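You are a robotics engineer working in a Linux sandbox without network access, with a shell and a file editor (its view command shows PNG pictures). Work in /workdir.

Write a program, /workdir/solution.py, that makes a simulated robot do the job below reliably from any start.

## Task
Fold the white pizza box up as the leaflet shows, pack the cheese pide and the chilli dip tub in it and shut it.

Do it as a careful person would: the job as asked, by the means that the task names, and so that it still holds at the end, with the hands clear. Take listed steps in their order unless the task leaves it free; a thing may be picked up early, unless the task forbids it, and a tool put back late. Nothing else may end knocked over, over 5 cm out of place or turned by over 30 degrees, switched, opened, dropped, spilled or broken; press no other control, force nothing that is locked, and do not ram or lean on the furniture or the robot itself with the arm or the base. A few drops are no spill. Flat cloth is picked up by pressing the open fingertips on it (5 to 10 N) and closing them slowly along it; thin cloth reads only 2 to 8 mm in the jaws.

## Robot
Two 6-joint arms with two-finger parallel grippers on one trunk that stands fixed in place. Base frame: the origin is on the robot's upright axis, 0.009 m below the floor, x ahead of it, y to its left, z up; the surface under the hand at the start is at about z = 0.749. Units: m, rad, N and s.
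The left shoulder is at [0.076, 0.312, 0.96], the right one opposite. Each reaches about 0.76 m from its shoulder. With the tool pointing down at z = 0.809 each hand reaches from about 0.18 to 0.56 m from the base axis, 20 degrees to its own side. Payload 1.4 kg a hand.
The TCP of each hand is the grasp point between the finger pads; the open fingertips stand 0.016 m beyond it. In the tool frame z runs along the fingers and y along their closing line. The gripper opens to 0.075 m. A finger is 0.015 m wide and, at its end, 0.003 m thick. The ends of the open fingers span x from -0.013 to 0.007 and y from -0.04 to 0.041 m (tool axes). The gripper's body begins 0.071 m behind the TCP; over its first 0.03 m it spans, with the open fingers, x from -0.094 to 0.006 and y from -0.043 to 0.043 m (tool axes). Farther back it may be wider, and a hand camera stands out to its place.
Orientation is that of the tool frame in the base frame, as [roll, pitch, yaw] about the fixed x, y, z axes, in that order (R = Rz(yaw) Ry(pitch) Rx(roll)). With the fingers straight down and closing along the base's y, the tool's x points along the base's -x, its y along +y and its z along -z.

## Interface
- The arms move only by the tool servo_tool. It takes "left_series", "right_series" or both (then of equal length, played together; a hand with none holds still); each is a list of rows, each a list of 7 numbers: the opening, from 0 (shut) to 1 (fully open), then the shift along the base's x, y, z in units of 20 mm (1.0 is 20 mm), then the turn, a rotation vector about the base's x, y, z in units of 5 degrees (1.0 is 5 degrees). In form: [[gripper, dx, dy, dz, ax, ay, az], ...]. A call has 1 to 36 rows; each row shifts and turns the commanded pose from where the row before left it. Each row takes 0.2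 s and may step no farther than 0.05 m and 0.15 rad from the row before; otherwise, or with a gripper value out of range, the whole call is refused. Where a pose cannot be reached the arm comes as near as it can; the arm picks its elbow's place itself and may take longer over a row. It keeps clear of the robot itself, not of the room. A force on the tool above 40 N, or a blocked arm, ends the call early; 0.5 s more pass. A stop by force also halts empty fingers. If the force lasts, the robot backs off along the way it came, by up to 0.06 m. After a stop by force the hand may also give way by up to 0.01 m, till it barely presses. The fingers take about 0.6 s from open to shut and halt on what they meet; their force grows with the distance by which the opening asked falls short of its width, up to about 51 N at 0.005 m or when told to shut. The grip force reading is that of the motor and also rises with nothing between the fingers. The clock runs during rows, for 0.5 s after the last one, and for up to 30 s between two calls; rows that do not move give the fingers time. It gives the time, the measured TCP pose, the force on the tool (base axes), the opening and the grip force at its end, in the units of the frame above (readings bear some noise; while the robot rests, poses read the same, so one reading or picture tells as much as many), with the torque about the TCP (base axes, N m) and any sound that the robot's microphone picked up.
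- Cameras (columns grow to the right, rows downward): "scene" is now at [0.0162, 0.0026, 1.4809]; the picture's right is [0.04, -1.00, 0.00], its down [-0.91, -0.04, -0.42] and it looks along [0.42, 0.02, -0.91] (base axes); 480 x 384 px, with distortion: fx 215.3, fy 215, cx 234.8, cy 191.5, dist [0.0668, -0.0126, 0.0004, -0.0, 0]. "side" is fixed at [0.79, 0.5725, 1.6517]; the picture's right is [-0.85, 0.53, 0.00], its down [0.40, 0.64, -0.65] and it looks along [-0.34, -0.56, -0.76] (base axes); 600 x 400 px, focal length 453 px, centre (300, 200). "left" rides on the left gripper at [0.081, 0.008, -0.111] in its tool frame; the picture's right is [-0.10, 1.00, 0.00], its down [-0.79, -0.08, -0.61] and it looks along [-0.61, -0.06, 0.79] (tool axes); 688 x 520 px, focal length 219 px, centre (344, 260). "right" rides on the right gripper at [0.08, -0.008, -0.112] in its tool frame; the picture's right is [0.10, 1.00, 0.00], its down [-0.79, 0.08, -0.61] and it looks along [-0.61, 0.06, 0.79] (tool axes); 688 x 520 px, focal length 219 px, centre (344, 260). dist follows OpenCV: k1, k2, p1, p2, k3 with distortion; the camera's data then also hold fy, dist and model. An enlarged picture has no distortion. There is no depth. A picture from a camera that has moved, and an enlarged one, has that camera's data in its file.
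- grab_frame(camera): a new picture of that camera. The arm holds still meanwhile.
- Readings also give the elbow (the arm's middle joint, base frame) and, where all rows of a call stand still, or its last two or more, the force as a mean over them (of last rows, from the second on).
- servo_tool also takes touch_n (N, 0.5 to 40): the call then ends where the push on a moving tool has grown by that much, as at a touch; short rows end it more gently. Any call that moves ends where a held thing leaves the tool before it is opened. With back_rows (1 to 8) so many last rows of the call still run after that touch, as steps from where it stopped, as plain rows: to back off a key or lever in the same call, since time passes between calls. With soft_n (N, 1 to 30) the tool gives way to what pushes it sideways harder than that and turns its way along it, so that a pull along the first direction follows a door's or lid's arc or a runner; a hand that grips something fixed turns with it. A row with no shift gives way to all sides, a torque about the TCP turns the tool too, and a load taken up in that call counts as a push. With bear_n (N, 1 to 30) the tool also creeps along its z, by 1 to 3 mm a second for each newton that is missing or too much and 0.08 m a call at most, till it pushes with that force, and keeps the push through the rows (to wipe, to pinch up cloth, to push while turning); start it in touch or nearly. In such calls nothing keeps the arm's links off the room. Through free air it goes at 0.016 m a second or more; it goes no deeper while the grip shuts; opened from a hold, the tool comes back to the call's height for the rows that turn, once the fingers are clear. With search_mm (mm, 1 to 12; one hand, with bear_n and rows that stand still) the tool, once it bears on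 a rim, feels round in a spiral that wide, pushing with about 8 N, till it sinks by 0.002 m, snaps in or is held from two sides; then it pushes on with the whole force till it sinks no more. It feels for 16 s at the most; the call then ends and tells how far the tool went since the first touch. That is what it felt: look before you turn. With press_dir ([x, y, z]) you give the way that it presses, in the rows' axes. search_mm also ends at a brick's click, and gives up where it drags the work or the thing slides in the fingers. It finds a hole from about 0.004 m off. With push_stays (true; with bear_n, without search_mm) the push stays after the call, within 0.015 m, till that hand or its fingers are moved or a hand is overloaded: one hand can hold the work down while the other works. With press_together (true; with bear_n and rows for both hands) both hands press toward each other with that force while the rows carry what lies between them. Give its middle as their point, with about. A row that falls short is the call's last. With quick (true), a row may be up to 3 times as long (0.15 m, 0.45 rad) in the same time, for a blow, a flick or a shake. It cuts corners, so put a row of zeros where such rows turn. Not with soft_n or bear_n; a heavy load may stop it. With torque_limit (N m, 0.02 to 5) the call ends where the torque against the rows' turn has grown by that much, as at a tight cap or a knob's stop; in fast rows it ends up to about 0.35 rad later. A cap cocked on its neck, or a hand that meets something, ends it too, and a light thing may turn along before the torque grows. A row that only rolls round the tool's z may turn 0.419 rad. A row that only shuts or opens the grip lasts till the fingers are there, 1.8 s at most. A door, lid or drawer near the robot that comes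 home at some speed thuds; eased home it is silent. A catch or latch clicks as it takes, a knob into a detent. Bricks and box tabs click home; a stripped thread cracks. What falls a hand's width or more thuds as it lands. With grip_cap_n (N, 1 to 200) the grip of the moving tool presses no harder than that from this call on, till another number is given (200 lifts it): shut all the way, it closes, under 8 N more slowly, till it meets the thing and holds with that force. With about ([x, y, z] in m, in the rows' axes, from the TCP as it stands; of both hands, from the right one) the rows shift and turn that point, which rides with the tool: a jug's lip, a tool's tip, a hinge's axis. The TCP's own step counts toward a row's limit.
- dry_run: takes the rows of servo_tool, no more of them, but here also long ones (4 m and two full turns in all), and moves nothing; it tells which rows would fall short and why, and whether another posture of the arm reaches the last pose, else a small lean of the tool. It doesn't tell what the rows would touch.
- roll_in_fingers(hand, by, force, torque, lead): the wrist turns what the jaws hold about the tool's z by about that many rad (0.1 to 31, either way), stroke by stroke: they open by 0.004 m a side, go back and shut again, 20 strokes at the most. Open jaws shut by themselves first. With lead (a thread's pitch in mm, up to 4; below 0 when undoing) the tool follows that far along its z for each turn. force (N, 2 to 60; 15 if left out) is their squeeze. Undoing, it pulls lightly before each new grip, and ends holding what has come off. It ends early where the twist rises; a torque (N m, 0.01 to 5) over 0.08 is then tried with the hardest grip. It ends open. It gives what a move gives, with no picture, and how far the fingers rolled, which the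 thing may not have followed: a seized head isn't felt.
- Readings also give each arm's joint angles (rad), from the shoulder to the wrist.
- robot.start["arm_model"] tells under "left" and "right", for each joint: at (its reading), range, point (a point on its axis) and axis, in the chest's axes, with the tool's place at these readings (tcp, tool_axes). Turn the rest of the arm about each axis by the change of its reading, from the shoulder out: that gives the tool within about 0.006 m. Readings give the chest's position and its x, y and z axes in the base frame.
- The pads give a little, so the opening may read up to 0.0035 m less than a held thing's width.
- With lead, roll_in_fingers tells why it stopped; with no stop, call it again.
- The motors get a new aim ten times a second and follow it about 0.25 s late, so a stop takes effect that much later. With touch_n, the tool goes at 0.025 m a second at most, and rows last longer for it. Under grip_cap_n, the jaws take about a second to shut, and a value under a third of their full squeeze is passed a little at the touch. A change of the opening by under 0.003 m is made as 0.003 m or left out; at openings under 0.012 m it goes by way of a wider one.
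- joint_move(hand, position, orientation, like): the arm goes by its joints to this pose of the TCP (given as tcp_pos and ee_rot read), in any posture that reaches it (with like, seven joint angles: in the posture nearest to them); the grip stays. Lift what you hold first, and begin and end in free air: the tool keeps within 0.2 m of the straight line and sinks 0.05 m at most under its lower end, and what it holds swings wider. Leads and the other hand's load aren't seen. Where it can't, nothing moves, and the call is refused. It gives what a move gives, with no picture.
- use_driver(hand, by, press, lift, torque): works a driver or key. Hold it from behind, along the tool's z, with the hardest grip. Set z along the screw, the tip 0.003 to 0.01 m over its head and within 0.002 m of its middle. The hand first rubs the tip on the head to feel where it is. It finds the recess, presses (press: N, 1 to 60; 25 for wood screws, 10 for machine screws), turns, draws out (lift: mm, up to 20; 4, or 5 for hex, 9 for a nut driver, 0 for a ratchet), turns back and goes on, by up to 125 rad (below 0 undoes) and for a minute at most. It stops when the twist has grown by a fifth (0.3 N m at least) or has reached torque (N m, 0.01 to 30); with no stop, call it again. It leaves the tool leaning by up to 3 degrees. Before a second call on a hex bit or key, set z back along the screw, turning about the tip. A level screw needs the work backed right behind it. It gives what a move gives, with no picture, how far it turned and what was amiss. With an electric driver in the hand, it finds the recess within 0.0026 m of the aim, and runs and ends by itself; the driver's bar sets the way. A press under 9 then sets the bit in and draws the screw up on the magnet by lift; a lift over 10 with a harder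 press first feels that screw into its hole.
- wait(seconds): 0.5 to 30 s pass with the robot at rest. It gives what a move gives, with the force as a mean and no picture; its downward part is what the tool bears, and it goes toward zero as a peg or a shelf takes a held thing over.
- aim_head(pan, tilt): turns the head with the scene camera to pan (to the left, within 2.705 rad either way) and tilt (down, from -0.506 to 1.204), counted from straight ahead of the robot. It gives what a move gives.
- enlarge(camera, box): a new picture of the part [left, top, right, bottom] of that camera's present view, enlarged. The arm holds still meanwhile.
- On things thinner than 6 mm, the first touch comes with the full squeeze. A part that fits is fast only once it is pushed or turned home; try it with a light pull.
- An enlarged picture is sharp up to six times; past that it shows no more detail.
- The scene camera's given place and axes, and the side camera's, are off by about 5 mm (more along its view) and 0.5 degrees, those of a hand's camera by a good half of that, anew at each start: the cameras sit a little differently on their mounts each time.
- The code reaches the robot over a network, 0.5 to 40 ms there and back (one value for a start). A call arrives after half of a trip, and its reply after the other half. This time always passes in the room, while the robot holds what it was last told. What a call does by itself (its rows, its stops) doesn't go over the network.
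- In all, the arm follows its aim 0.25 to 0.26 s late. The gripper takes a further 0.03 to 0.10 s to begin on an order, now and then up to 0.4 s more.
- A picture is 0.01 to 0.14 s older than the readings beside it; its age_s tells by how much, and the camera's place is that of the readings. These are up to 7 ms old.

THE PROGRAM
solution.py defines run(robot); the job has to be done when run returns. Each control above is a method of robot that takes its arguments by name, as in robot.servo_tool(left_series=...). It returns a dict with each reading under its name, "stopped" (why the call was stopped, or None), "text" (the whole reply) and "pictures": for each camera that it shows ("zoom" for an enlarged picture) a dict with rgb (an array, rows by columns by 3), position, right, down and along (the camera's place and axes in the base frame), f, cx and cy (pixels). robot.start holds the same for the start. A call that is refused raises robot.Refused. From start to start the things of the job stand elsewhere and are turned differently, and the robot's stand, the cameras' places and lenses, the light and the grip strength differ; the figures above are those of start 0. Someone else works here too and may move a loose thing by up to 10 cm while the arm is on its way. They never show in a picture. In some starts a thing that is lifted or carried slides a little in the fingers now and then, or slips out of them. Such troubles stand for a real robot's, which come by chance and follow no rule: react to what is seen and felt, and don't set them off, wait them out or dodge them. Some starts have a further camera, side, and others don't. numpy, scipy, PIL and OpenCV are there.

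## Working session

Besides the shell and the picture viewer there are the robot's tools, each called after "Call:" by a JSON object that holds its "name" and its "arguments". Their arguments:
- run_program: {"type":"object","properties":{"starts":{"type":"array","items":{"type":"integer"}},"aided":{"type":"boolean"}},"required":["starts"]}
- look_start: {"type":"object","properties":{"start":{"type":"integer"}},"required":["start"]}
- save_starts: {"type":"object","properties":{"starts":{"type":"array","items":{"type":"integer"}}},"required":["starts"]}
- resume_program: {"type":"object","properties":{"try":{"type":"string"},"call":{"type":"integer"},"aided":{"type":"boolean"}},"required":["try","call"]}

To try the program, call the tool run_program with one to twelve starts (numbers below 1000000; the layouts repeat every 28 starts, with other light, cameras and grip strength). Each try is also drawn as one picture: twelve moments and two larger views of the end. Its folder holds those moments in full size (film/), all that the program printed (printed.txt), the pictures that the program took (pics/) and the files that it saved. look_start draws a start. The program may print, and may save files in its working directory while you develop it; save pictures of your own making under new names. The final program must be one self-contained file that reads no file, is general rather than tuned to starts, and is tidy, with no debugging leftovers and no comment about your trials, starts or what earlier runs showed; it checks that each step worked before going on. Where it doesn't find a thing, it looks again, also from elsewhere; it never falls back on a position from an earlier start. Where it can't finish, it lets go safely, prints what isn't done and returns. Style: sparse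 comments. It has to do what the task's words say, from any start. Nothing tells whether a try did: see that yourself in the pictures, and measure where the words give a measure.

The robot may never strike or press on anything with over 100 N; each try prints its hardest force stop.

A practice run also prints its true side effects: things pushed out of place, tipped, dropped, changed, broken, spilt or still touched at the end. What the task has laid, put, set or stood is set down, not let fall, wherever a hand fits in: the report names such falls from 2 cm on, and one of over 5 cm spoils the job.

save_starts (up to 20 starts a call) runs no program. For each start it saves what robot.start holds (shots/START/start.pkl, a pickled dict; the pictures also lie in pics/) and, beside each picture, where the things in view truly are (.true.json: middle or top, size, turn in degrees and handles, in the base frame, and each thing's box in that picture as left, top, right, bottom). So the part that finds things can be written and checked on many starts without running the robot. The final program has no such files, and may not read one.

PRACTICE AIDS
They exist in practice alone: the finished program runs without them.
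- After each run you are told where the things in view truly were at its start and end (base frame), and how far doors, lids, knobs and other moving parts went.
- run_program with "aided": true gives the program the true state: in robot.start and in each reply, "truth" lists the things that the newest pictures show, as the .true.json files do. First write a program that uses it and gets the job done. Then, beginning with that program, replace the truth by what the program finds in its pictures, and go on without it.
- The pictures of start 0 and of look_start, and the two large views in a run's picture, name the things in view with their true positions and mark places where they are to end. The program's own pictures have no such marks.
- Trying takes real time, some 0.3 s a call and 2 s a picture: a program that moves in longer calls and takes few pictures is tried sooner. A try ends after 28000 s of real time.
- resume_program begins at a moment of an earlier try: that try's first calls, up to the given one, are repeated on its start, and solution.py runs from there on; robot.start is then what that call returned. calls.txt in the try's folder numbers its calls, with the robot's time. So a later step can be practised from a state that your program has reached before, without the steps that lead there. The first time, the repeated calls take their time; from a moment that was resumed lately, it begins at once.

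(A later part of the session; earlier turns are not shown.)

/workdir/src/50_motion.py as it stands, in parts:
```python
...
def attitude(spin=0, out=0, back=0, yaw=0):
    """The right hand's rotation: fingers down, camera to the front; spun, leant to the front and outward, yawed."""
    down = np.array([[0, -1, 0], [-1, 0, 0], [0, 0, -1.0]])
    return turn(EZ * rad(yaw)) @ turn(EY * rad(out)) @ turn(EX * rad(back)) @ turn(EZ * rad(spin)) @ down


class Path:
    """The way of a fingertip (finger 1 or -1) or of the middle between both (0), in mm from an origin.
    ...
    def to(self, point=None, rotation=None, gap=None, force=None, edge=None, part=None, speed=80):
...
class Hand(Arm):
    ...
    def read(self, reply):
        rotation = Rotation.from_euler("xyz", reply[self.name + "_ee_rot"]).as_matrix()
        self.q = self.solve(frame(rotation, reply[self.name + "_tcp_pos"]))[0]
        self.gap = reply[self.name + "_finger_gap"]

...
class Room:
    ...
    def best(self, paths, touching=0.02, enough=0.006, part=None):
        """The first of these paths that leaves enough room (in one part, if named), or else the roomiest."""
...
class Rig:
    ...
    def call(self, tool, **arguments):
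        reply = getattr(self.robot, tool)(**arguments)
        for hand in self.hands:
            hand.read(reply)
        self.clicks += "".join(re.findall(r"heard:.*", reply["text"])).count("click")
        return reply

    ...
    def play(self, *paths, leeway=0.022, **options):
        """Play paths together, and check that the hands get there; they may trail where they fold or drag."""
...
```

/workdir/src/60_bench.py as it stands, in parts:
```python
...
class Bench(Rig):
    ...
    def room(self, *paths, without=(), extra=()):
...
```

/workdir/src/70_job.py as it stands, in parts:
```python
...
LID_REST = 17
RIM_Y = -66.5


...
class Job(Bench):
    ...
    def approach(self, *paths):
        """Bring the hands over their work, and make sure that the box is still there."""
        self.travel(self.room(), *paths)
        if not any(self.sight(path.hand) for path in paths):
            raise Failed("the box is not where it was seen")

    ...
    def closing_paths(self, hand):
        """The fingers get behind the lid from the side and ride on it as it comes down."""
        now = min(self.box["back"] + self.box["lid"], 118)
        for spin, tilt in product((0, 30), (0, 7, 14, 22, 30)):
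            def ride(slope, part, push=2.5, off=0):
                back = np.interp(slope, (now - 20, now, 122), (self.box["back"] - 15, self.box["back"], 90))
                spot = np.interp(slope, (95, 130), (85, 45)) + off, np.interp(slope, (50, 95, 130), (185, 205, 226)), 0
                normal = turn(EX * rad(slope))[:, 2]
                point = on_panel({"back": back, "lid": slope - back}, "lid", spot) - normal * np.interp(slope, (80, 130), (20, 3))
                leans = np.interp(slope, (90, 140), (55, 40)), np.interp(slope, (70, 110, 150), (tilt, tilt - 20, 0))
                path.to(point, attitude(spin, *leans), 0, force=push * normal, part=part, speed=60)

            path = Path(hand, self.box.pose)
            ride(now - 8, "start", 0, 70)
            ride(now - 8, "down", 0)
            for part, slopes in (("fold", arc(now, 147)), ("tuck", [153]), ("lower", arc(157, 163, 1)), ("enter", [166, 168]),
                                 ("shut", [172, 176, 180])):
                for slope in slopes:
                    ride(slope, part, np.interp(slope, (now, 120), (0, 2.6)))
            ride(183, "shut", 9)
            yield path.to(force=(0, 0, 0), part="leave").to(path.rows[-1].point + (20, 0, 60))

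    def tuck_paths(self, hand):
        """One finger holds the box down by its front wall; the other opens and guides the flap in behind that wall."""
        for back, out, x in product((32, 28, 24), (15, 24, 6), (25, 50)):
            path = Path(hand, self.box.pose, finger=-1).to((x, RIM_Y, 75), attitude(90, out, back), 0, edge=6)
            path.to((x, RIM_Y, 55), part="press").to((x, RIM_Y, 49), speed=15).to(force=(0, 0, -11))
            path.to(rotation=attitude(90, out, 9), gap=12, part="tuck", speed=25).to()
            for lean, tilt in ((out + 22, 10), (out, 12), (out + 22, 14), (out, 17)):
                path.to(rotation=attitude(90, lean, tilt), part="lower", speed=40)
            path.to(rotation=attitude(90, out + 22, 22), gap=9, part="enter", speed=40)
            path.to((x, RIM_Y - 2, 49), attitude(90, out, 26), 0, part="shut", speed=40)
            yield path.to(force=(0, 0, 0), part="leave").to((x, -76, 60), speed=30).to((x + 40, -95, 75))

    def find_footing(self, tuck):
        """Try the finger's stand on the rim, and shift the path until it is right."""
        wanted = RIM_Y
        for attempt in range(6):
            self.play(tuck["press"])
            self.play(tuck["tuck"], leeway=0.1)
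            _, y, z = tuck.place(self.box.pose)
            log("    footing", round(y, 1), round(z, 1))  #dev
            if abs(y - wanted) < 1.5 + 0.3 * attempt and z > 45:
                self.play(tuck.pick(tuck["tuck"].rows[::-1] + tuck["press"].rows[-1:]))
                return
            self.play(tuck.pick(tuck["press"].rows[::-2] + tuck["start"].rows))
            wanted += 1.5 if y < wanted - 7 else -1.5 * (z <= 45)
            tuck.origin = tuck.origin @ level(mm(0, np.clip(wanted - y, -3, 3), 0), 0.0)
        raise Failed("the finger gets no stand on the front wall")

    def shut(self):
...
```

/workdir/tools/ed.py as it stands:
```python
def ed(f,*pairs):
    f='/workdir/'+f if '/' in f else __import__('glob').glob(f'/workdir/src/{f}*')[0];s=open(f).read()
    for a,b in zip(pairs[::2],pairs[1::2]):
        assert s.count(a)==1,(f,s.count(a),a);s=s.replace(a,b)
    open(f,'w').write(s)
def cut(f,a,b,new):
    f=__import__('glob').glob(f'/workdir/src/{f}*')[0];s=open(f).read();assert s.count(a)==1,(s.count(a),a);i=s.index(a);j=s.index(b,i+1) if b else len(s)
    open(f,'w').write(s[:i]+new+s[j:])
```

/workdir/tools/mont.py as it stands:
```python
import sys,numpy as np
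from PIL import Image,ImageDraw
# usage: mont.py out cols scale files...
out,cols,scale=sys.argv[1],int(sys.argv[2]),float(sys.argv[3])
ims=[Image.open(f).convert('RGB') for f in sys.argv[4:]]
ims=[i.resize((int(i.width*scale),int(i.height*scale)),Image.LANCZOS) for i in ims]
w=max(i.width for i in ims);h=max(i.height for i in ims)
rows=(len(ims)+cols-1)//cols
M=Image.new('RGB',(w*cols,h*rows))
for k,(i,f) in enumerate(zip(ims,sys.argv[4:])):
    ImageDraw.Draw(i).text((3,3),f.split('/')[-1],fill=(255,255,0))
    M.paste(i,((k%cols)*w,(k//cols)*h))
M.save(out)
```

View /workdir/runs/064_start22/film.png

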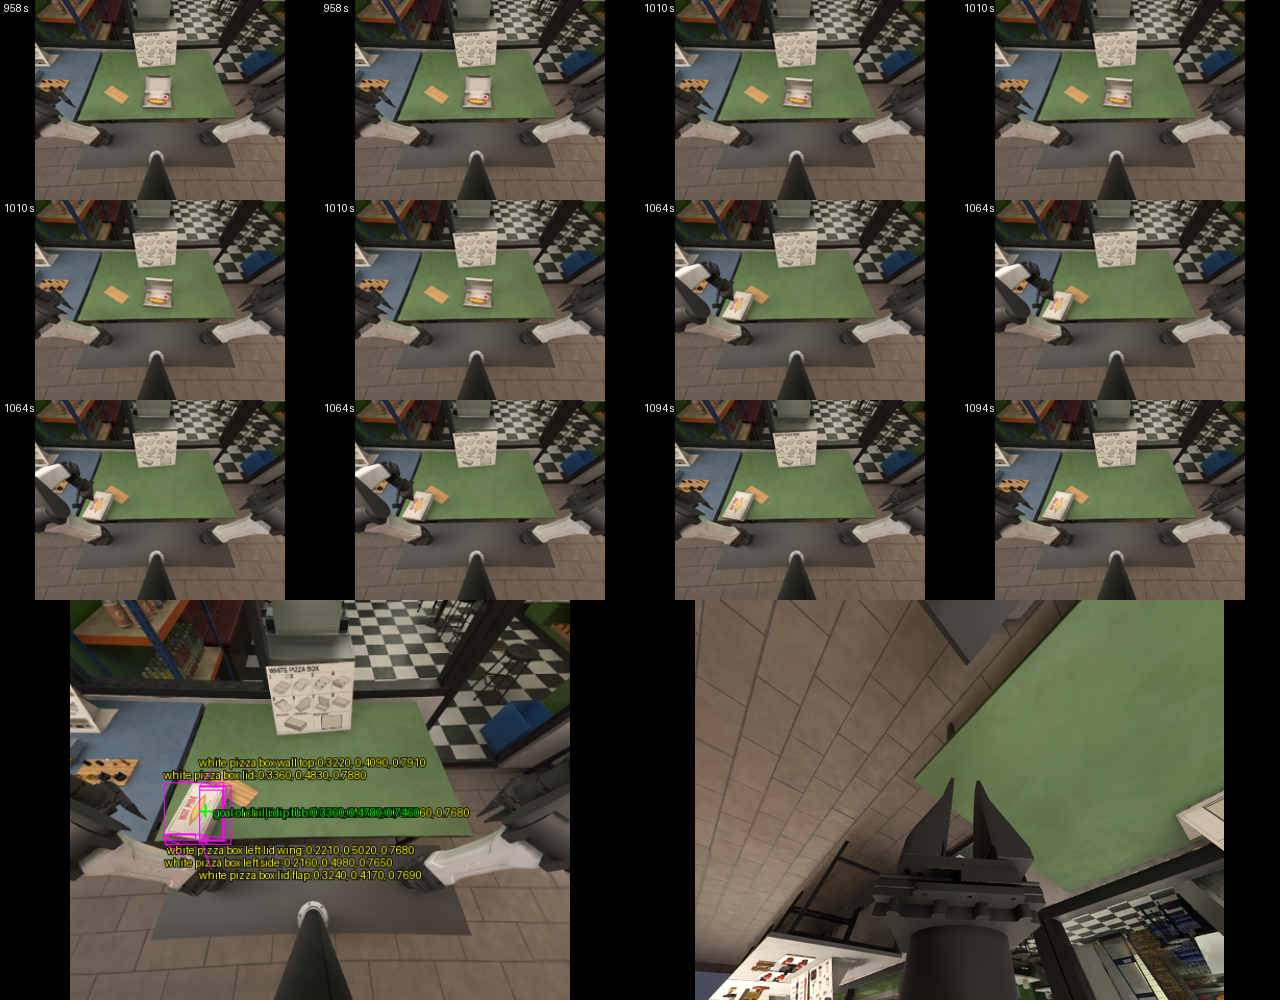

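```bash
cd /workdir && cat src/20_arm.py && cat tools/ed.py && tail -42 src/40_vision.py
```

```text
class Arm:
    """Kinematics and shape of one arm, as its motors read it and as it truly stands."""

    OFFSET, UPPER, FORE, CRANK, LINK = 0.02, 0.264, 0.2522, 0.2401, 0.074
    KNUCKLE = mm(-44, 0, -166.3)
    # Errors: joint zeros, joint sag per N m, shoulder mount, camera mount.
    USUAL = np.r_[[0] * 6, 0.001, 0.0015, 0.008, 0.013, [0] * 12]
    SPREAD = np.r_[[0.05] * 6, 0.002, 0.003, 0.006, 0.006, [0.008] * 3, [0.015] * 3, [0.003] * 3, [0.006] * 3]

    def __init__(self, start, name):
        model = start["arm_model"][name]
        self.name = name
        self.side = 1 if name == "right" else -1
        self.shoulder = np.r_[model["point"][0][:2], start["chest position"][2]]
        self.limits = np.delete(model["range"], 2, axis=0)
        self.errors = self.USUAL.copy()
        self.sightings = []

    def chain(self, q):
        """The tool's pose, and a point and the direction of each joint's axis."""
        q1, q2, q3, q4, q5, q6 = np.moveaxis(np.asarray(q)[..., None], -2, 0)
        out = heading(-q1[..., 0])
        across = np.cross(EZ, out)

        def link(angle):
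            return out * np.sin(angle) + EZ * np.cos(angle)

        pitch = q2 + q3 + q4
        root = self.shoulder + self.OFFSET * out
        elbow = root + self.UPPER * link(q2)
        wrist = elbow + self.FORE * link(q2 + q3 - self.CRANK)
        knuckle = wrist + self.LINK * link(pitch)
        swing = link(pitch - np.pi / 2)
        z = link(pitch) * np.sin(q5) - across * np.cos(q5)
        x = np.cross(z, swing) * np.sin(q6) - swing * np.cos(q6)
        R = np.stack([x, np.cross(z, x), z], -1)
        points = np.stack([self.shoulder + 0 * out, root, elbow, wrist, knuckle, knuckle], -2)
        axes = np.stack([0 * out - EZ, across, across, across, swing, -z], -2)
        return frame(R, knuckle - R @ self.KNUCKLE), points, axes

    def solve(self, T):
        """Joint angles for a pose as read, and their margin (negative out of reach)."""
        x, z = T[..., :3, 0], T[..., :3, 2]
        knuckle = apply(T, self.KNUCKLE) - self.shoulder
        out = heading(bearing(knuckle))
        q5 = np.arccos(np.clip(dot(z, np.cross(out, EZ)), -1, 1))
        pitch = np.arctan2(dot(z, out), z[..., 2]) % (2 * np.pi)
        reach = dot(knuckle, out) - self.OFFSET - self.LINK * np.sin(pitch)
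        height = knuckle[..., 2] - self.LINK * np.cos(pitch)
        stretch = (reach ** 2 + height ** 2 - self.UPPER ** 2 - self.FORE ** 2) / (2 * self.UPPER * self.FORE)
        bend = np.arccos(np.clip(stretch, -1, 1))
        q2 = np.arctan2(reach, height) - np.arctan2(self.FORE * np.sin(bend), self.UPPER + self.FORE * np.cos(bend))
        q3 = bend + self.CRANK
        swing = EZ * np.sin(pitch)[..., None] - out * np.cos(pitch)[..., None]
        q6 = np.arctan2(dot(x, np.cross(z, swing)), -dot(x, swing))
        q = np.stack([-bearing(knuckle), q2, q3, pitch - q2 - q3, q5, q6], -1)
        margin = np.minimum(q - self.limits[:, 0], self.limits[:, 1] - q).min(-1)
        return q, np.minimum(margin, 2 * (0.95 - stretch))

    def load(self, q):
        T, p, axes = self.chain(q)
        p = np.moveaxis(p, -2, 0)
        centres = [(p[1] + p[2]) / 2, (p[2] + p[3]) / 2, p[4] + 0.04 * axes[..., 4, :],
                   p[4] + 0.035 * T[..., :3, 2], p[4] + 0.075 * T[..., :3, 2]]
        parts = list(zip([12.7, 9.8, 4.4, 3.9, 6.9], centres))
        levers = np.stack([sum(w * (c - p[j]) for w, c in parts[j - 1:]) for j in range(1, 5)], -2)
        return np.cross(levers, axes[..., 1:5, :])[..., 2]

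    def true_pose(self, q, errors=None):
        e = self.errors if errors is None else errors
        bent = q + e[:6]
        bent[..., 1:5] += e[6:10] * self.load(q)
        mount = frame(np.eye(3), self.shoulder)
        return mount @ twist(e[10:16]) @ inverse(mount) @ self.chain(bent)[0]

    def joints_for(self, goal):
        """Joint readings at which the tool truly has this pose, and their margin."""
        asked = goal
        for _ in range(4):
            q = self.solve(asked)[0]
            asked = goal @ inverse(self.true_pose(q)) @ self.chain(q)[0]
        return self.solve(asked)

    def calibrate(self):
        """Fit the errors to the sightings: (joints, camera on tool, box in camera, true box, weights)."""
        q, mounts, seen, true, weights = map(np.array, zip(*self.sightings))

        def residuals(x):
            e = self.USUAL + x * self.SPREAD
            misses = difference(self.true_pose(q, e) @ mounts @ twist(e[16:]) @ seen, true)
            return np.r_[(np.einsum("nij,nj->ni", weights, misses) * trust[:, None]).ravel(), x]

        trust = np.ones(len(q))
        x = (self.errors - self.USUAL) / self.SPREAD
        for _ in range(4):
            fit = least_squares(residuals, x, max_nfev=4)
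            x = fit.x
            misses = norm(fit.fun[:-len(x)].reshape(-1, 6), axis=1) / trust
            trust = 1 / np.hypot(1, misses / max(3, np.median(misses)))
        self.errors = self.USUAL + x * self.SPREAD
        return misses

    def balls(self, q, gaps):
        """Balls that fill the arm at each posture: centres, radii, and height above the fingertips."""
        rows = []
        for finger in (1, -1):
            for z, back, r in ((14, -8, 2), (7, -11, 3), (0, -14, 4), (-8, -18, 5), (-17, -23, 6), (-30, -32, 8),
                               (-45, -48, 11), (-60, -92, 12)):
                rows += [(x, finger * r, z, r, finger) for x in np.linspace(6 - r, back + r, 3 if z > -50 else 5)]
        rows += [(x, y, -83, 12, 0) for x in np.linspace(-6, -82, 4) for y in (-31, 0, 31)]
        rows += [(-44, 0, z, 30, 0) for z in np.linspace(-110, -175, 4)]
        rows += [(x, -self.side * x / 10, -125, 7, 0) for x in range(0, 71, 14)] + [(90, -9 * self.side, -123, 18, 0)]
        rows = np.array(rows, float)
        T, p, axes = self.chain(q)
        true = self.true_pose(q)
        hand = apply(true[:, None], MM * rows[:, :3] + np.multiply.outer(np.outer(gaps, rows[:, 4]) / 2, EY))
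        hump = p[:, 2] + 0.05 * np.cross(unit(p[:, 3] - p[:, 2]), axes[:, 2])
        links = [p[:, 4] + s * axes[:, 4] for s in (0.04, 0.06)] + [p[:, 3] + s * axes[:, 3] for s in (-0.015, 0.015)]
        links += list(np.linspace(p[:, 3], hump, 8)) + list(np.linspace(p[:, 2], p[:, 1], 7)[:4])
        links = apply((true @ inverse(T))[:, None], np.stack(links, 1))
        count = links.shape[1]
        return (np.concatenate([hand, links], 1), MM * np.r_[rows[:, 3], [30] * count],
                MM * np.r_[16 - rows[:, 2], [250] * count])


def ed(f,*pairs):
    f='/workdir/'+f if '/' in f else __import__('glob').glob(f'/workdir/src/{f}*')[0];s=open(f).read()
    for a,b in zip(pairs[::2],pairs[1::2]):
        assert s.count(a)==1,(f,s.count(a),a);s=s.replace(a,b)
    open(f,'w').write(s)
def cut(f,a,b,new):
    f=__import__('glob').glob(f'/workdir/src/{f}*')[0];s=open(f).read();assert s.count(a)==1,(s.count(a),a);i=s.index(a);j=s.index(b,i+1) if b else len(s)
    open(f,'w').write(s[:i]+new+s[j:])


def find_angle(view, box, name, low, high):
    for step in (4.0, 1.5):
        box = max((box.folded({name: angle}) for angle in np.arange(low, high + 0.1, step)), key=lambda b: support(view, b, name))
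        low, high = box[name] - 3, box[name] + 3
    return box


def find_box(view, box, ranges):
    """The box near where it was, and the angles of the panels for which ranges are given."""
    spread, fits = [0.01, 0.01, 0, 0, 0, 0.05], []
    guess = best_move(view, box, slides(box, 0.028, 15), 0.004, [name for name, (a, b) in ranges.items() if b - a > 20])
    for offset in (0, -7, 7, -14, 14):
        box = Box(guess.pose @ level(mm(0, offset, 0), 0.0), guess.angles)
        box = fit_box(view, box, spread, reaches=(5, 3, 2), skip=ranges).box
        for name, span in ranges.items():
            box = find_angle(view, box, name, *span)
        fits.append(fit_box(view, box, spread, ranges, (3, 2, 2)))
        if fits[-1].share > 0.85:
            break
    return max(fits, key=lambda fit: fit.share)


def find_lid(view, box):
    """The box with its lid open at angles that aren't known."""
    box = best_move(view, box, slides(box, 0.04, 17), 0.004, ["back"])
    box = fit_box(view, box, [0.01, 0.01, 0, 0, 0, 0.05], skip=["back"]).box
    boxes = [box.folded({"back": back, "lid": slope - back, "flap": flap})
             for back, slope, flap in product((35, 50), range(40, 126, 4), range(10, 100, 16))]
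    boxes.sort(key=lambda box: -support(view, box, "back"))
    fits = (fit_box(view, box, [0] * 6, ("back", "lid", "flap"), (6, 4, 2, 2)).box for box in boxes[:12])
    return max(fits, key=lambda box: support(view, box, "back"))


def shows_slit(view, box):
    """Tell if there is the narrow dark slit that a lid leaves behind the front wall once it is down and tucked in."""
    x, y = np.meshgrid(np.arange(-100, 101, 5), np.arange(-78, -44, 0.5))
    light = view.at(view.rgb, apply(box.pose, MM * np.stack([x, y, 0 * x + 48], -1))).max(-1)
    return np.percentile((light[8:-8] / (np.minimum(light[:-16], light[16:]) + 1)).min(0), 80) < 0.62
```

```bash
cd /workdir && cp -r src old/src_064 && python3 - <<'E'
exec(open('tools/ed.py').read())
cut('70','    def tuck_paths(self, hand):',None,'''    def tuck_paths(self, hand):
        """Pinch the front wall's top, and rock the hand so that its inner finger guides the flap in behind that wall."""
        for back, out, x in product((32, 28, 24), (15, 24, 6), (25, 50)):
            path = Path(hand, self.box.pose).to((x, -70, 75), attitude(90, out, back), 32, edge=6)
            path.to((x, -67, 37), part="down", speed=40).to(gap=0, part="grip", speed=30).to().to()
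            path.to((x, -68, 39), attitude(90, out, 0), part="tuck", speed=25).to()
            for lean, tilt in ((out + 22, 3), (out, 7), (out + 22, 10), (out, 14)):
                path.to(rotation=attitude(90, lean, tilt), part="lower", speed=40)
            path.to(rotation=attitude(90, out + 22, 20), part="enter", speed=40)
            path.to(rotation=attitude(90, out, 26), part="shut", speed=40)
            yield path.to(gap=22, part="leave").to().to().to((x, -78, 60), speed=30).to((x + 40, -95, 75))

    def shut(self):
        work = self.room(without=["back"]).best(self.closing_paths(self.right))
        tuck = self.room(work, without=["base"]).best(self.tuck_paths(self.left))
        self.approach(tuck, work)
        self.play(tuck["down"], work["down"])
        self.play(tuck["grip"], grip_cap_n=8)
        self.play(work["fold"])
        for part in ("tuck", "lower", "enter", "shut"):
            self.play(tuck[part], work[part])
        self.play(tuck["leave"])
        self.play(work["press"])
        self.call("wait", seconds=8)
        self.play(work["leave"])


''')
ed('70','RIM_Y = -66.5\n','','''                                 ("shut", [172, 176, 180])):''','''                                 ("shut", [170, 173]), ("press", [176, 180])):''','ride(183, "shut", 9)','ride(183, "press", 9)')
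E
tools/rebuild
```

```text
(no output)
```

Call:
{"name": "resume_program", "arguments": {"try": "053_start22", "call": 434, "aided": true}}

```text
start 22: the program ran to its end; ended at 1008 s after 17 calls; force stops 0; side effects: none; picture: runs/065_start22/film.png
truly, at the start (base frame, m): white pizza box middle [0.436, -0.026, 0.741], turned -110.0 degrees; cheese pide middle [0.458, 0.376, 0.757], turned -125.0 degrees; white pizza box inside top [0.438, -0.027, 0.743], turned -110.0 degrees; chilli dip tub middle [0.398, -0.252, 0.756], turned -40.0 degrees; white pizza box left front ear middle [0.393, 0.142, 0.741], turned to -0.0 degrees (shut 90.0, open 0.0); white pizza box left side middle [0.484, 0.11, 0.741], turned to 0.0 degrees (shut 90.0, open 0.0); white pizza box wall top middle [0.323, 0.014, 0.741], turned to -0.0 degrees (shut 90.0, open 0.0); white pizza box inner wall middle [0.299, 0.022, 0.741], turned to -0.0 degrees (shut 90.0, open 0.0); white pizza box front wall middle [0.347, 0.005, 0.741], turned to -0.0 degrees (shut 90.0, open 0.0); white pizza box left back ear middle [0.573, 0.078, 0.741], turned to 0.0 degrees (shut 90.0, open 0.0); pide board middle [0.458, 0.376, 0.743], turned 147.0 degrees; white pizza box back wall middle [0.525, -0.058, 0.741], turned to -0.0 degrees (shut 90.0, open 0.0); white pizza box right front ear middle [0.297, -0.13, 0.741], turned to -0.0 degrees (shut 90.0, open 0.0); white pizza box left lid wing middle [0.656, 0.038, 0.741], turned to 0.0 degrees (shut 90.0, open 0.0); white pizza box right side middle [0.388, -0.162, 0.741], turned to 0.0 degrees (shut 90.0, open 0.0); white pizza box lid middle [0.609, -0.088, 0.741], turned to -0.0 degrees (shut 90.0, open 0.0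)
truly, at the end (base frame, m): white pizza box middle [0.381, -0.01, 0.741], turned -94.0 degrees; cheese pide middle [0.377, -0.004, 0.754], turned 79.0 degrees; white pizza box inside top [0.383, -0.01, 0.743], turned -94.0 degrees; chilli dip tub middle [0.406, -0.083, 0.759], turned -43.0 degrees; pide board middle [0.458, 0.376, 0.743], turned 147.0 degrees
truly, parts that move: white pizza box left front ear turns from 90 (shut) to 0 (open) degrees: -0 at the start, -0 to 89.6 on the way, 89.6 at the end; white pizza box left side turns from 90 (shut) to 0 (open) degrees: 0 at the start, 0 to 90 on the way, 90 at the end; white pizza box wall top turns from 90 (shut) to 0 (open) degrees: -0 at the start, -0 to 86.5 on the way, 86.5 at the end; white pizza box inner wall turns from 90 (shut) to 0 (open) degrees: -0 at the start, -0 to 92.6 on the way, 92.6 at the end; white pizza box front wall turns from 90 (shut) to 0 (open) degrees: -0 at the start, -0 to 89.4 on the way, 89.4 at the end; white pizza box left back ear turns from 90 (shut) to 0 (open) degrees: 0 at the start, 0 to 87.5 on the way, 87.5 at the end; white pizza box back wall turns from 90 (shut) to 0 (open) degrees: -0 at the start, -0 to 90.5 on the way, 87.3 at the end; white pizza box right front ear turns from 90 (shut) to 0 (open) degrees: -0 at the start, -0 to -0 on the way, -0 at the end
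```

```bash
cd /workdir && cat $(ls -d runs/* | tail -1)/log.txt | cut -c1-200
```

```text
resume /workdir/runs/053_start22/cp434_958.pkl
   look 435 242/289 [380.  -1.] -91 [-2. 10.] front=90 rim=90 inner=90 back=28 lid=17 flap=75 RS=89 RF=95 RB=87 RW=84 LS=89 LF=94 LB=87 LW=90
    plan right 22 #1
    plan left 13 #1
    sight left 246 248 2.2
     l.down (48 -66 38) e(-2 1 1) F(0 0 0) g33 r.down (85 178 38) e(0 -2 -4) F(0 0 0) 
     l.grip (49 -65 37) e(-1 2 0) F(0 -1 1) g14 
     r.fold (49 -21 107) e(4 -3 -3) F(-2 -1 -3)  back=90 lid=60 RB=90 box+[ 2  2 -1  2 -1]
     l.tuck (53 -64 40) e(3 4 1) F(-1 0 -1) g10 r.tuck (44 -15 106) e(-1 9 6) F(-1 -2 -5)  back=83 lid=67 flap=102 box+[ 0 -1  1 -4  0]
     l.lower (50 -71 39) e(0 -3 0) F(0 1 0) g10 r.lower (44 -26 89) e(-1 6 6) F(-2 -1 -5)  back=85 lid=74 flap=95 box+[-5  0 -1  1  0]
     l.enter (48 -69 39) e(-2 -1 0) F(0 0 1) g12 r.enter (45 -28 80) e(0 7 6) F(-2 -1 -5)  lid=78 flap=98
     l.shut (49 -71 40) e(-1 -3 1) F(0 1 -1) g11 r.shut (47 -33 65) e(2 4 1) F(-1 -1 -4)  lid=85 flap=94
     l.leave (87 -92 74) e(-3 3 -1) F(0 -1 2)  flap=91 box+[ 2  0  0 -1  0]
     r.press (49 -37 45) e(4 2 0) F(-2 1 -10)  back=89 lid=94 flap=86
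     r.leave (67 -38 101) e(2 0 -4) F(0 0 0) 
== CP 451 shut the box t 1008 real 62
```

Call:
{"name": "resume_program", "arguments": {"try": "053_start9", "call": 418, "aided": true}}

```text
start 9: the program ran to its end; ended at 993 s after 24 calls; force stops 0; side effects: none; picture: runs/066_start9/film.png
truly, at the start (base frame, m): white pizza box middle [0.49, -0.073, 0.75], turned 10.0 degrees; cheese pide middle [0.367, 0.319, 0.766], turned 179.0 degrees; white pizza box inside top [0.489, -0.071, 0.752], turned 10.0 degrees; chilli dip tub middle [0.51, -0.362, 0.765], turned -41.0 degrees; white pizza box left lid wing middle [0.325, 0.087, 0.75], turned to 0.0 degrees (shut 90.0, open 0.0); white pizza box left back ear middle [0.332, -0.006, 0.75], turned to 0.0 degrees (shut 90.0, open 0.0); white pizza box lid middle [0.458, 0.108, 0.75], turned to 0.0 degrees (shut 90.0, open 0.0); white pizza box lid flap middle [0.443, 0.191, 0.75], turned to 0.0 degrees (shut 90.0, open 0.0); white pizza box back wall middle [0.473, 0.02, 0.75], turned to -0.0 degrees (shut 90.0, open 0.0); pide board middle [0.367, 0.319, 0.752], turned 91.0 degrees; white pizza box left side middle [0.348, -0.098, 0.75], turned to 0.0 degrees (shut 90.0, open 0.0); white pizza box right lid wing middle [0.589, 0.134, 0.75], turned to 0.0 degrees (shut 90.0, open 0.0); white pizza box left front ear middle [0.365, -0.193, 0.75], turned to -0.0 degrees (shut 90.0, open 0.0); white pizza box right back ear middle [0.615, 0.044, 0.75], turned to 0.0 degrees (shut 90.0, open 0.0); white pizza box front wall middle [0.506, -0.166, 0.75], turned to -0.0 degrees (shut 90.0, open 0.0); white pizza box right side middle [0.632, -0.048, 0.75], turned to 0.0 degrees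 (shut 90.0, open 0.0)
truly, at the end (base frame, m): white pizza box middle [0.371, -0.006, 0.75], turned -93.0 degrees; cheese pide middle [0.363, 0.014, 0.763], turned 75.0 degrees; white pizza box inside top [0.373, -0.006, 0.752], turned -93.0 degrees; chilli dip tub middle [0.398, -0.075, 0.768], turned -5.0 degrees; pide board middle [0.367, 0.319, 0.752], turned 91.0 degrees; white pizza box right side middle [0.364, -0.127, 0.773], turned to 89.5 degrees (shut 90.0, open 0.0)
truly, parts that move: white pizza box left lid wing turns from 90 (shut) to 0 (open) degrees: 0 at the start, 0 to 147.6 on the way, 87.9 at the end; white pizza box left back ear turns from 90 (shut) to 0 (open) degrees: 0 at the start, -16.1 to 147.3 on the way, 86.4 at the end; white pizza box lid turns from 90 (shut) to 0 (open) degrees: 0 at the start, -1.7 to 93.3 on the way, 92.9 at the end; white pizza box lid flap turns from 90 (shut) to 0 (open) degrees: 0 at the start, -10.7 to 128.3 on the way, 86.6 at the end; white pizza box back wall turns from 90 (shut) to 0 (open) degrees: -0 at the start, -0.9 to 90.4 on the way, 87.1 at the end; white pizza box left side turns from 90 (shut) to 0 (open) degrees: 0 at the start, 0 to 141.8 on the way, 89.5 at the end; white pizza box right lid wing turns from 90 (shut) to 0 (open) degrees: 0 at the start, 0 to 146.2 on the way, 87.6 at the end; white pizza box left front ear turns from 90 (shut) to 0 (open) degrees: -0 at the start, -16.2 to 158.4 on the way, 89.6 at the end
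```

```bash
cd /workdir && cat $(ls -d runs/* | tail -1)/log.txt | cut -c1-200; cat tools/feas.py; cat tools/env.py; tools/seg 053_20 'CP 395' | head -50
```

```text
resume /workdir/runs/053_start9/cp418_927.pkl
   look 419 240/292 [378.  -9.] -92 [ 5. -1.] front=90 rim=90 inner=90 back=30 lid=17 flap=76 RS=89 RF=91 RB=86 RW=86 LS=89 LF=93 LB=88 LW=89
    plan right 8 #0
    plan left 13 #1
    sight left 247 245 1.2
     l.down (50 -67 38) e(0 0 1) F(0 0 0) r.down (87 179 41) e(2 0 -6) F(0 0 0) 
     l.grip (51 -67 36) e(1 0 -1) F(1 -1 1) g14 
     r.fold (48 -19 107) e(3 -1 -3) F(-1 -1 -3)  lid=60 RB=90 box+[2 2 0 2 0]
     l.tuck (55 -64 40) e(5 4 1) F(-1 -1 -1) g10 r.tuck (44 -14 106) e(-1 10 5) F(-1 -2 -5)  lid=68 flap=101 box+[ 2  1  1 -4  1]
     l.lower (52 -73 38) e(2 -5 -1) F(1 0 1) g10 r.lower (44 -25 87) e(-1 7 4) F(-1 -1 -5)  lid=75 flap=95 box+[-7  0 -1  2 -1]
     l.enter (51 -71 39) e(1 -3 0) F(0 0 1) g12 r.enter (45 -29 75) e(0 6 1) F(-1 -1 -4)  lid=81 flap=98
     l.shut (51 -71 40) e(1 -3 1) F(0 0 0) g12 r.shut (46 -31 64) e(1 6 0) F(0 -1 -3)  lid=86 flap=95
     l.leave (91 -92 74) e(1 3 -1) F(1 -3 3)  flap=91
     r.press (46 -34 46) e(1 4 1) F(-1 0 -10)  back=90 lid=93 flap=87
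     r.leave (67 -40 99) e(2 -2 -6) F(1 0 1) 
   look 435 0/294 [378.  -9.] -92 [ 7. -3.] front=90/89? rim=90/88? inner=90/91? back=90/90? lid=85/93? flap=76/87? RS=89/90 RF=91/90? RB=86/90? RW=86/88? LS=89/90? LF=93/90? LB=88/86? LW=89/88?
AGAIN shut the box
    plan right 41 #0
    sight right 100 142 4.8
     r.press (30 -38 45) e(0 2 -1) F(0 0 -12) 
     r.leave (30 -40 79) e(0 0 -7) F(0 0 2)  back=87
== CP 442 shut the box t 993 real 980
# feas.py STEP [x,...] : plan a step for all calibrations and some box poses
exec(open('/workdir/tools/env.py').read())
from multiprocessing import Pool
class Got(Exception): pass
def ap(*p): raise Got(*p)
def plan(f,*a):
    try: f(*a)
    except Got as g: return g.args
    except Failed: return None
UP={'left side':84,'right side':84};EARS={n:92 for n in NAMES if 'ear' in n};ROLL={'front':90,'rim':90,'inner':90,'left side':89,'right side':89}
def ears(j):
    j.box=j.box.folded({**UP,**{n:-7 for n in EARS}});out=''
    for h,end in product((j.right,j.left),('front','back')):
        n=sided(h.side,end+' ear')
        for k in range(4):
            p=plan(j.fold_ear,h,end,154+5*k)
            if not p: out+='x';break
            r=p[0]['fold'].rows[-1].point;a=deg(np.arctan2(121.5-r[0],(r[1]*(1 if end=='back' else -1)-68.2)));j.box=j.box.folded({n:max(j.box[n],rest_after(a)+2)})
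            if j.box[n]>84: out+=str(k+1);break
        else: out+='X'
        j.box=j.box.folded({n:92})
    return out
def num(p): return 'X' if not p else '/'.join(str(q.number) for q in p)+'s%s'%min(SL[-len(p):])
def front(j): j.box=j.box.folded({**UP,**EARS});return num(plan(j.raise_wall,'front',92))
def back(j): j.box=j.box.folded({**EARS,**ROLL});return num(plan(j.raise_wall,'back',60))
def roll(j): j.box=j.box.folded({**UP,**EARS,'front':32});return num(plan(j.roll_front))
def side(j):
    a=num(plan(j.fold_side,j.right,145));j.box=j.box.folded({'right side':84});return a+','+num(plan(j.fold_side,j.left,145))
def lift(j): j.box=j.box.folded({**EARS,**ROLL,'back':21});return num(plan(j.lift_back))
def wing(j):
    j.box=j.box.folded({**EARS,**ROLL,'back':45});a=num(plan(j.fold_wing,j.right,152));j.box=j.box.folded({'lid':17,'right wing':90});return a+','+num(plan(j.fold_wing,j.left,152))
def flap(j): j.box=j.box.folded({**EARS,**ROLL,'back':45,'lid':17,'right wing':90,'left wing':90});return num(plan(j.fold_flap,130))
def shut(j): j.box=j.box.folded({**EARS,**ROLL,'back':36,'lid':17,'right wing':90,'left wing':90,'flap':72});return num(plan(j.shut))
def reflap(j): j.box=j.box.folded({**EARS,**ROLL,'back':52,'lid':50,'right wing':90,'left wing':90,'flap':35});return num(plan(j.fold_flap,130))+','+num(plan(j.shut))
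SL=[]
def one(a):
    f,x,yaw=a;j=loadjob(f);globals()['log']=lambda *a:SL.append(a[2]) if 'plan' in a[0] else None;globals()['why']=lambda *a:0
    j.approach=ap;j.places={};j.clutter=np.zeros((1,3));j.box=Box(level([x,0,j.table],rad(yaw-90)));return globals()[sys.argv[1]](j)
if __name__=='__main__':
    F=sorted(glob.glob('/workdir/runs/053*/cp66_*'));print([f.split('start')[1].split('/')[0] for f in F])
    with Pool(2) as P:
        for i,x in enumerate(eval(sys.argv[2]) if sys.argv[2:] else (.345,.36,.38,.395)):
            print(x,*P.map(one,[(f,x,(-6,0,6)[(i+k)%3]) for k,f in enumerate(F)]),sep='  ',flush=True)
import pickle,json,glob,time,sys,os
for f in sorted(glob.glob('/workdir/src/*.py')): exec(compile(open(f).read(),f,'exec'))
np.set_printoptions(precision=2,suppress=True,linewidth=170)
def truth(s):
    T={}
    for f in glob.glob(f'/workdir/shots/{s}/pics/*.true.json'):
        for t in json.load(open(f))['things']: T[t['name']]=t
    return T
def start(s): return pickle.load(open(f'/workdir/shots/{s}/start.pkl','rb'))
def pic(f):
    p=json.load(open(f[:-4]+'.json'));p['rgb']=cv2.imread(f)[...,::-1].copy();return p
def draw(view,box,k=2):
    im=cv2.resize((view.rgb-8).clip(0,255).astype(np.uint8),None,fx=k,fy=k)
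    for u in view.project(box.outline(view.eye)[1])*k: cv2.circle(im,tuple(int(x) for x in u),1,(255,0,0),-1)
    return im
def save(ims,cols=2,f='/workdir/pics/m0.png'):
    h=max(i.shape[0] for i in ims);w=max(i.shape[1] for i in ims);M=np.zeros((h*-(-len(ims)//cols),w*cols,3),np.uint8)
    for k,i in enumerate(ims): M[k//cols*h:,k%cols*w:][:i.shape[0],:i.shape[1]]=i
    cv2.imwrite(f,M[...,::-1])
def loadjob(f):
    os.makedirs('/tmp/fk',exist_ok=True);f=os.path.abspath(glob.glob(f)[0]);os.chdir('/tmp/fk');exec(open('/workdir/dev/dev.py').read(),globals());os.chdir('/workdir')
    class R:
        def grab_frame(s,camera): return {'pictures':{camera:s.p}}
        def enlarge(s,camera,box): return {'pictures':{'zoom':s.p}}
    return unpack(R(),f)
== CP 395 move the box within reach t 894 real 1025
 look 396 238/293 [375. -4.] -90 [-2. 1.] front=90/89 rim=90/86 inner=90/93 back=30/38 lid=17/12 flap=75/75 RS=89/91 RF=95/90 RB=90/89 RW=85/89 LS=89/
 found pide [666. 383.] 69 [-4. -2.] 71.0 0
 plan left 1 #120
 found pide [666. 395.] 71 [-4. 10.] 71.0 0
 why 0 left reach -2.26 carry [-0.2 1.39 0.24 1.59 1.64 1.16] things -1 leave h46
 why 59 left reach -3.6 carry [-0.22 1.43 0.24 2.04 1.2 -2.15] things -9 leave h61 plate -1 grip h250
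 why 118 left reach -0.36 leave [0.89 0.88 1.49 0.94 2.13 2.42] things -11 leave h61
 why 177 right reach -7.37 carry [-0.83 1.43 0.24 1.45 1.62 -2.75] things -7 grip h61
 why 236 right reach -5.36 carry [-0.84 1.44 0.24 0.79 1.71 0.3 ]
 why 295 right reach -10.93 carry [-0.82 1.46 0.24 1.95 1.68 -2.78] things -17 carry h139
ERROR Failed('no way for the hand within reach') [('pack', 1240), ('carry', 1179), ('best', 732)]
 look 406 239/293 [375. -4.] -90 [-2. 1.] front=90/89 rim=90/86 inner=90/93 back=30/38 lid=17/12 flap=75/75 RS=89/91 RF=95/90 RB=90/89 RW=85/89 LS=89/
AGAIN pack the pide
 look 407 243/293 [375. -4.] -90 [-2. 1.] front=90/89 rim=90/86 inner=90/93 back=30/38 lid=17/12 flap=75/75 RS=89/91 RF=95/90 RB=90/89 RW=85/89 LS=89/
 found pide [666. 383.] 69 [-4. -2.] 71.0 0
 plan left 1 #120
 found pide [666. 394.] 71 [-4. 9.] 71.0 0
 l.lift (671 379 750) e(6 -4 -2) F(-1 0 1) g49 
 l.carry (365 6 808) e(2 2 -7) F(0 0 1) g49 back=41 box+[-54 -91 0 -17 0]
 l.lower (362 -19 777) e(-2 -23 45) F(1 -1 -12) g49 
 l.carry (662 378 758) e(-4 -5 -5) F(0 0 0) g49 lid=13 LB=85 box+[122 106 0 -1 0]
ERROR Failed('the pide does not go down') [('pack', 1240), ('carry', 1201)]
 look 429 161/256 [444. 9.] -109 [-1. -1.] front=90/89 rim=90/86 inner=90/93 back=30/41 lid=17/13 flap=75/75 RS=89/91 RF=95/90 RB=90/89 RW=85/89 LS=89
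AGAIN pack the pide
 look 430 163/256 [444. 10.] -108 [-1. -0.] front=90/89 rim=90/86 inner=90/93 back=30/41 lid=17/13 flap=75/75 RS=89/91 RF=95/90 RB=90/89 RW=85/89 LS=8
 found pide [667. 383.] 66 [-3. -1.] 66.0 0
 why 0 left reach -2.28 carry [-0.18 1.4 0.24 1.57 1.64 1.09] things -1 leave h46
 why 59 left reach -3.67 carry [-0.19 1.45 0.24 2.05 1.24 -2.22] things -9 leave h61 plate 1 grip h250
 why 118 left reach -0.21 carry [-0.11 1.39 0.24 1.11 1.87 1.05] things -11 leave h61
 why 177 right reach -7.09 carry [-0.82 1.44 0.24 1.44 1.62 -2.84] things -9 lift h46
 why 236 right reach -5.14 carry [-0.84 1.46 0.24 0.77 1.65 0.22] things -8 leave h46
 why 295 right reach -10.57 carry [-0.8 1.47 0.24 1.93 1.73 -2.85] things -11 leave h61
ERROR Failed('no way for the hand within reach') [('pack', 1240), ('carry', 1179), ('best', 732)]
 look 437 164/256 [444. 10.] -109 [-1. -0.] front=90/89 rim=90/86 inner=90/93 back=30/41 lid=17/13 flap=75/75 RS=89/91 RF=95/90 RB=90/89 RW=85/89 LS=8
AGAIN pack the pide
 look 438 160/256 [444. 10.] -108 [-1. -0.] front=90/89 rim=90/86 inner=90/93 back=30/41 lid=17/13 flap=75/75 RS=89/91 RF=95/90 RB=90/89 RW=85/89 LS=8
 found pide [667. 383.] 66 [-3. -1.] 66.0 0
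 why 0 left reach -2.28 carry [-0.18 1.4 0.24 1.57 1.64 1.09] things -1 leave h46
 why 59 left reach -3.67 carry [-0.19 1.45 0.24 2.05 1.24 -2.22] things -9 leave h61 plate 1 grip h250
 why 118 left reach -0.21 carry [-0.11 1.39 0.24 1.11 1.87 1.05] things -11 leave h61
 why 177 right reach -7.09 carry [-0.82 1.44 0.24 1.44 1.62 -2.84] things -9 lift h46
 why 236 right reach -5.14 carry [-0.84 1.46 0.24 0.77 1.65 0.22] things -8 leave h46
 why 295 right reach -10.57 carry [-0.8 1.47 0.24 1.93 1.73 -2.85] things -11 leave h61
ERROR Failed('no way for the hand within reach') [('pack', 1240), ('carry', 1179), ('best', 732)]
 look 445 163/256 [444. 10.] -108 [-1. -0.] front=90/89 rim=90/86 inner=90/93 back=30/41 lid=17/13 flap=75/75 RS=89/91 RF=95/90 RB=90/89 RW=85/89 LS=8
AGAIN pack the pide
 look 446 163/256 [444. 10.] -108 [-1. -0.] front=90/89 rim=90/86 inner=90/93 back=30/41 lid=17/13 flap=75/75 RS=89/91 RF=95/90 RB=90/89 RW=85/89 LS=8
 found pide [667. 383.] 66 [-3. -1.] 66.0 0
 why 0 left reach -2.28 carry [-0.18 1.4 0.24 1.57 1.64 1.09] things -1 leave h46
```

```bash
cd /workdir && ls runs/066_start9/pics runs/065_start22/pics | grep zoom.png; python3 tools/mont.py pics/m0.png 3 0.7 $(ls runs/066_start9/pics/*zoom.png | tail -2) $(ls runs/065_start22/pics/*zoom.png | tail -1)
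```

```text
489_zoom.png
490_zoom.png
506_zoom.png
471_zoom.png
472_zoom.png
489_zoom.png
496_zoom.png
```

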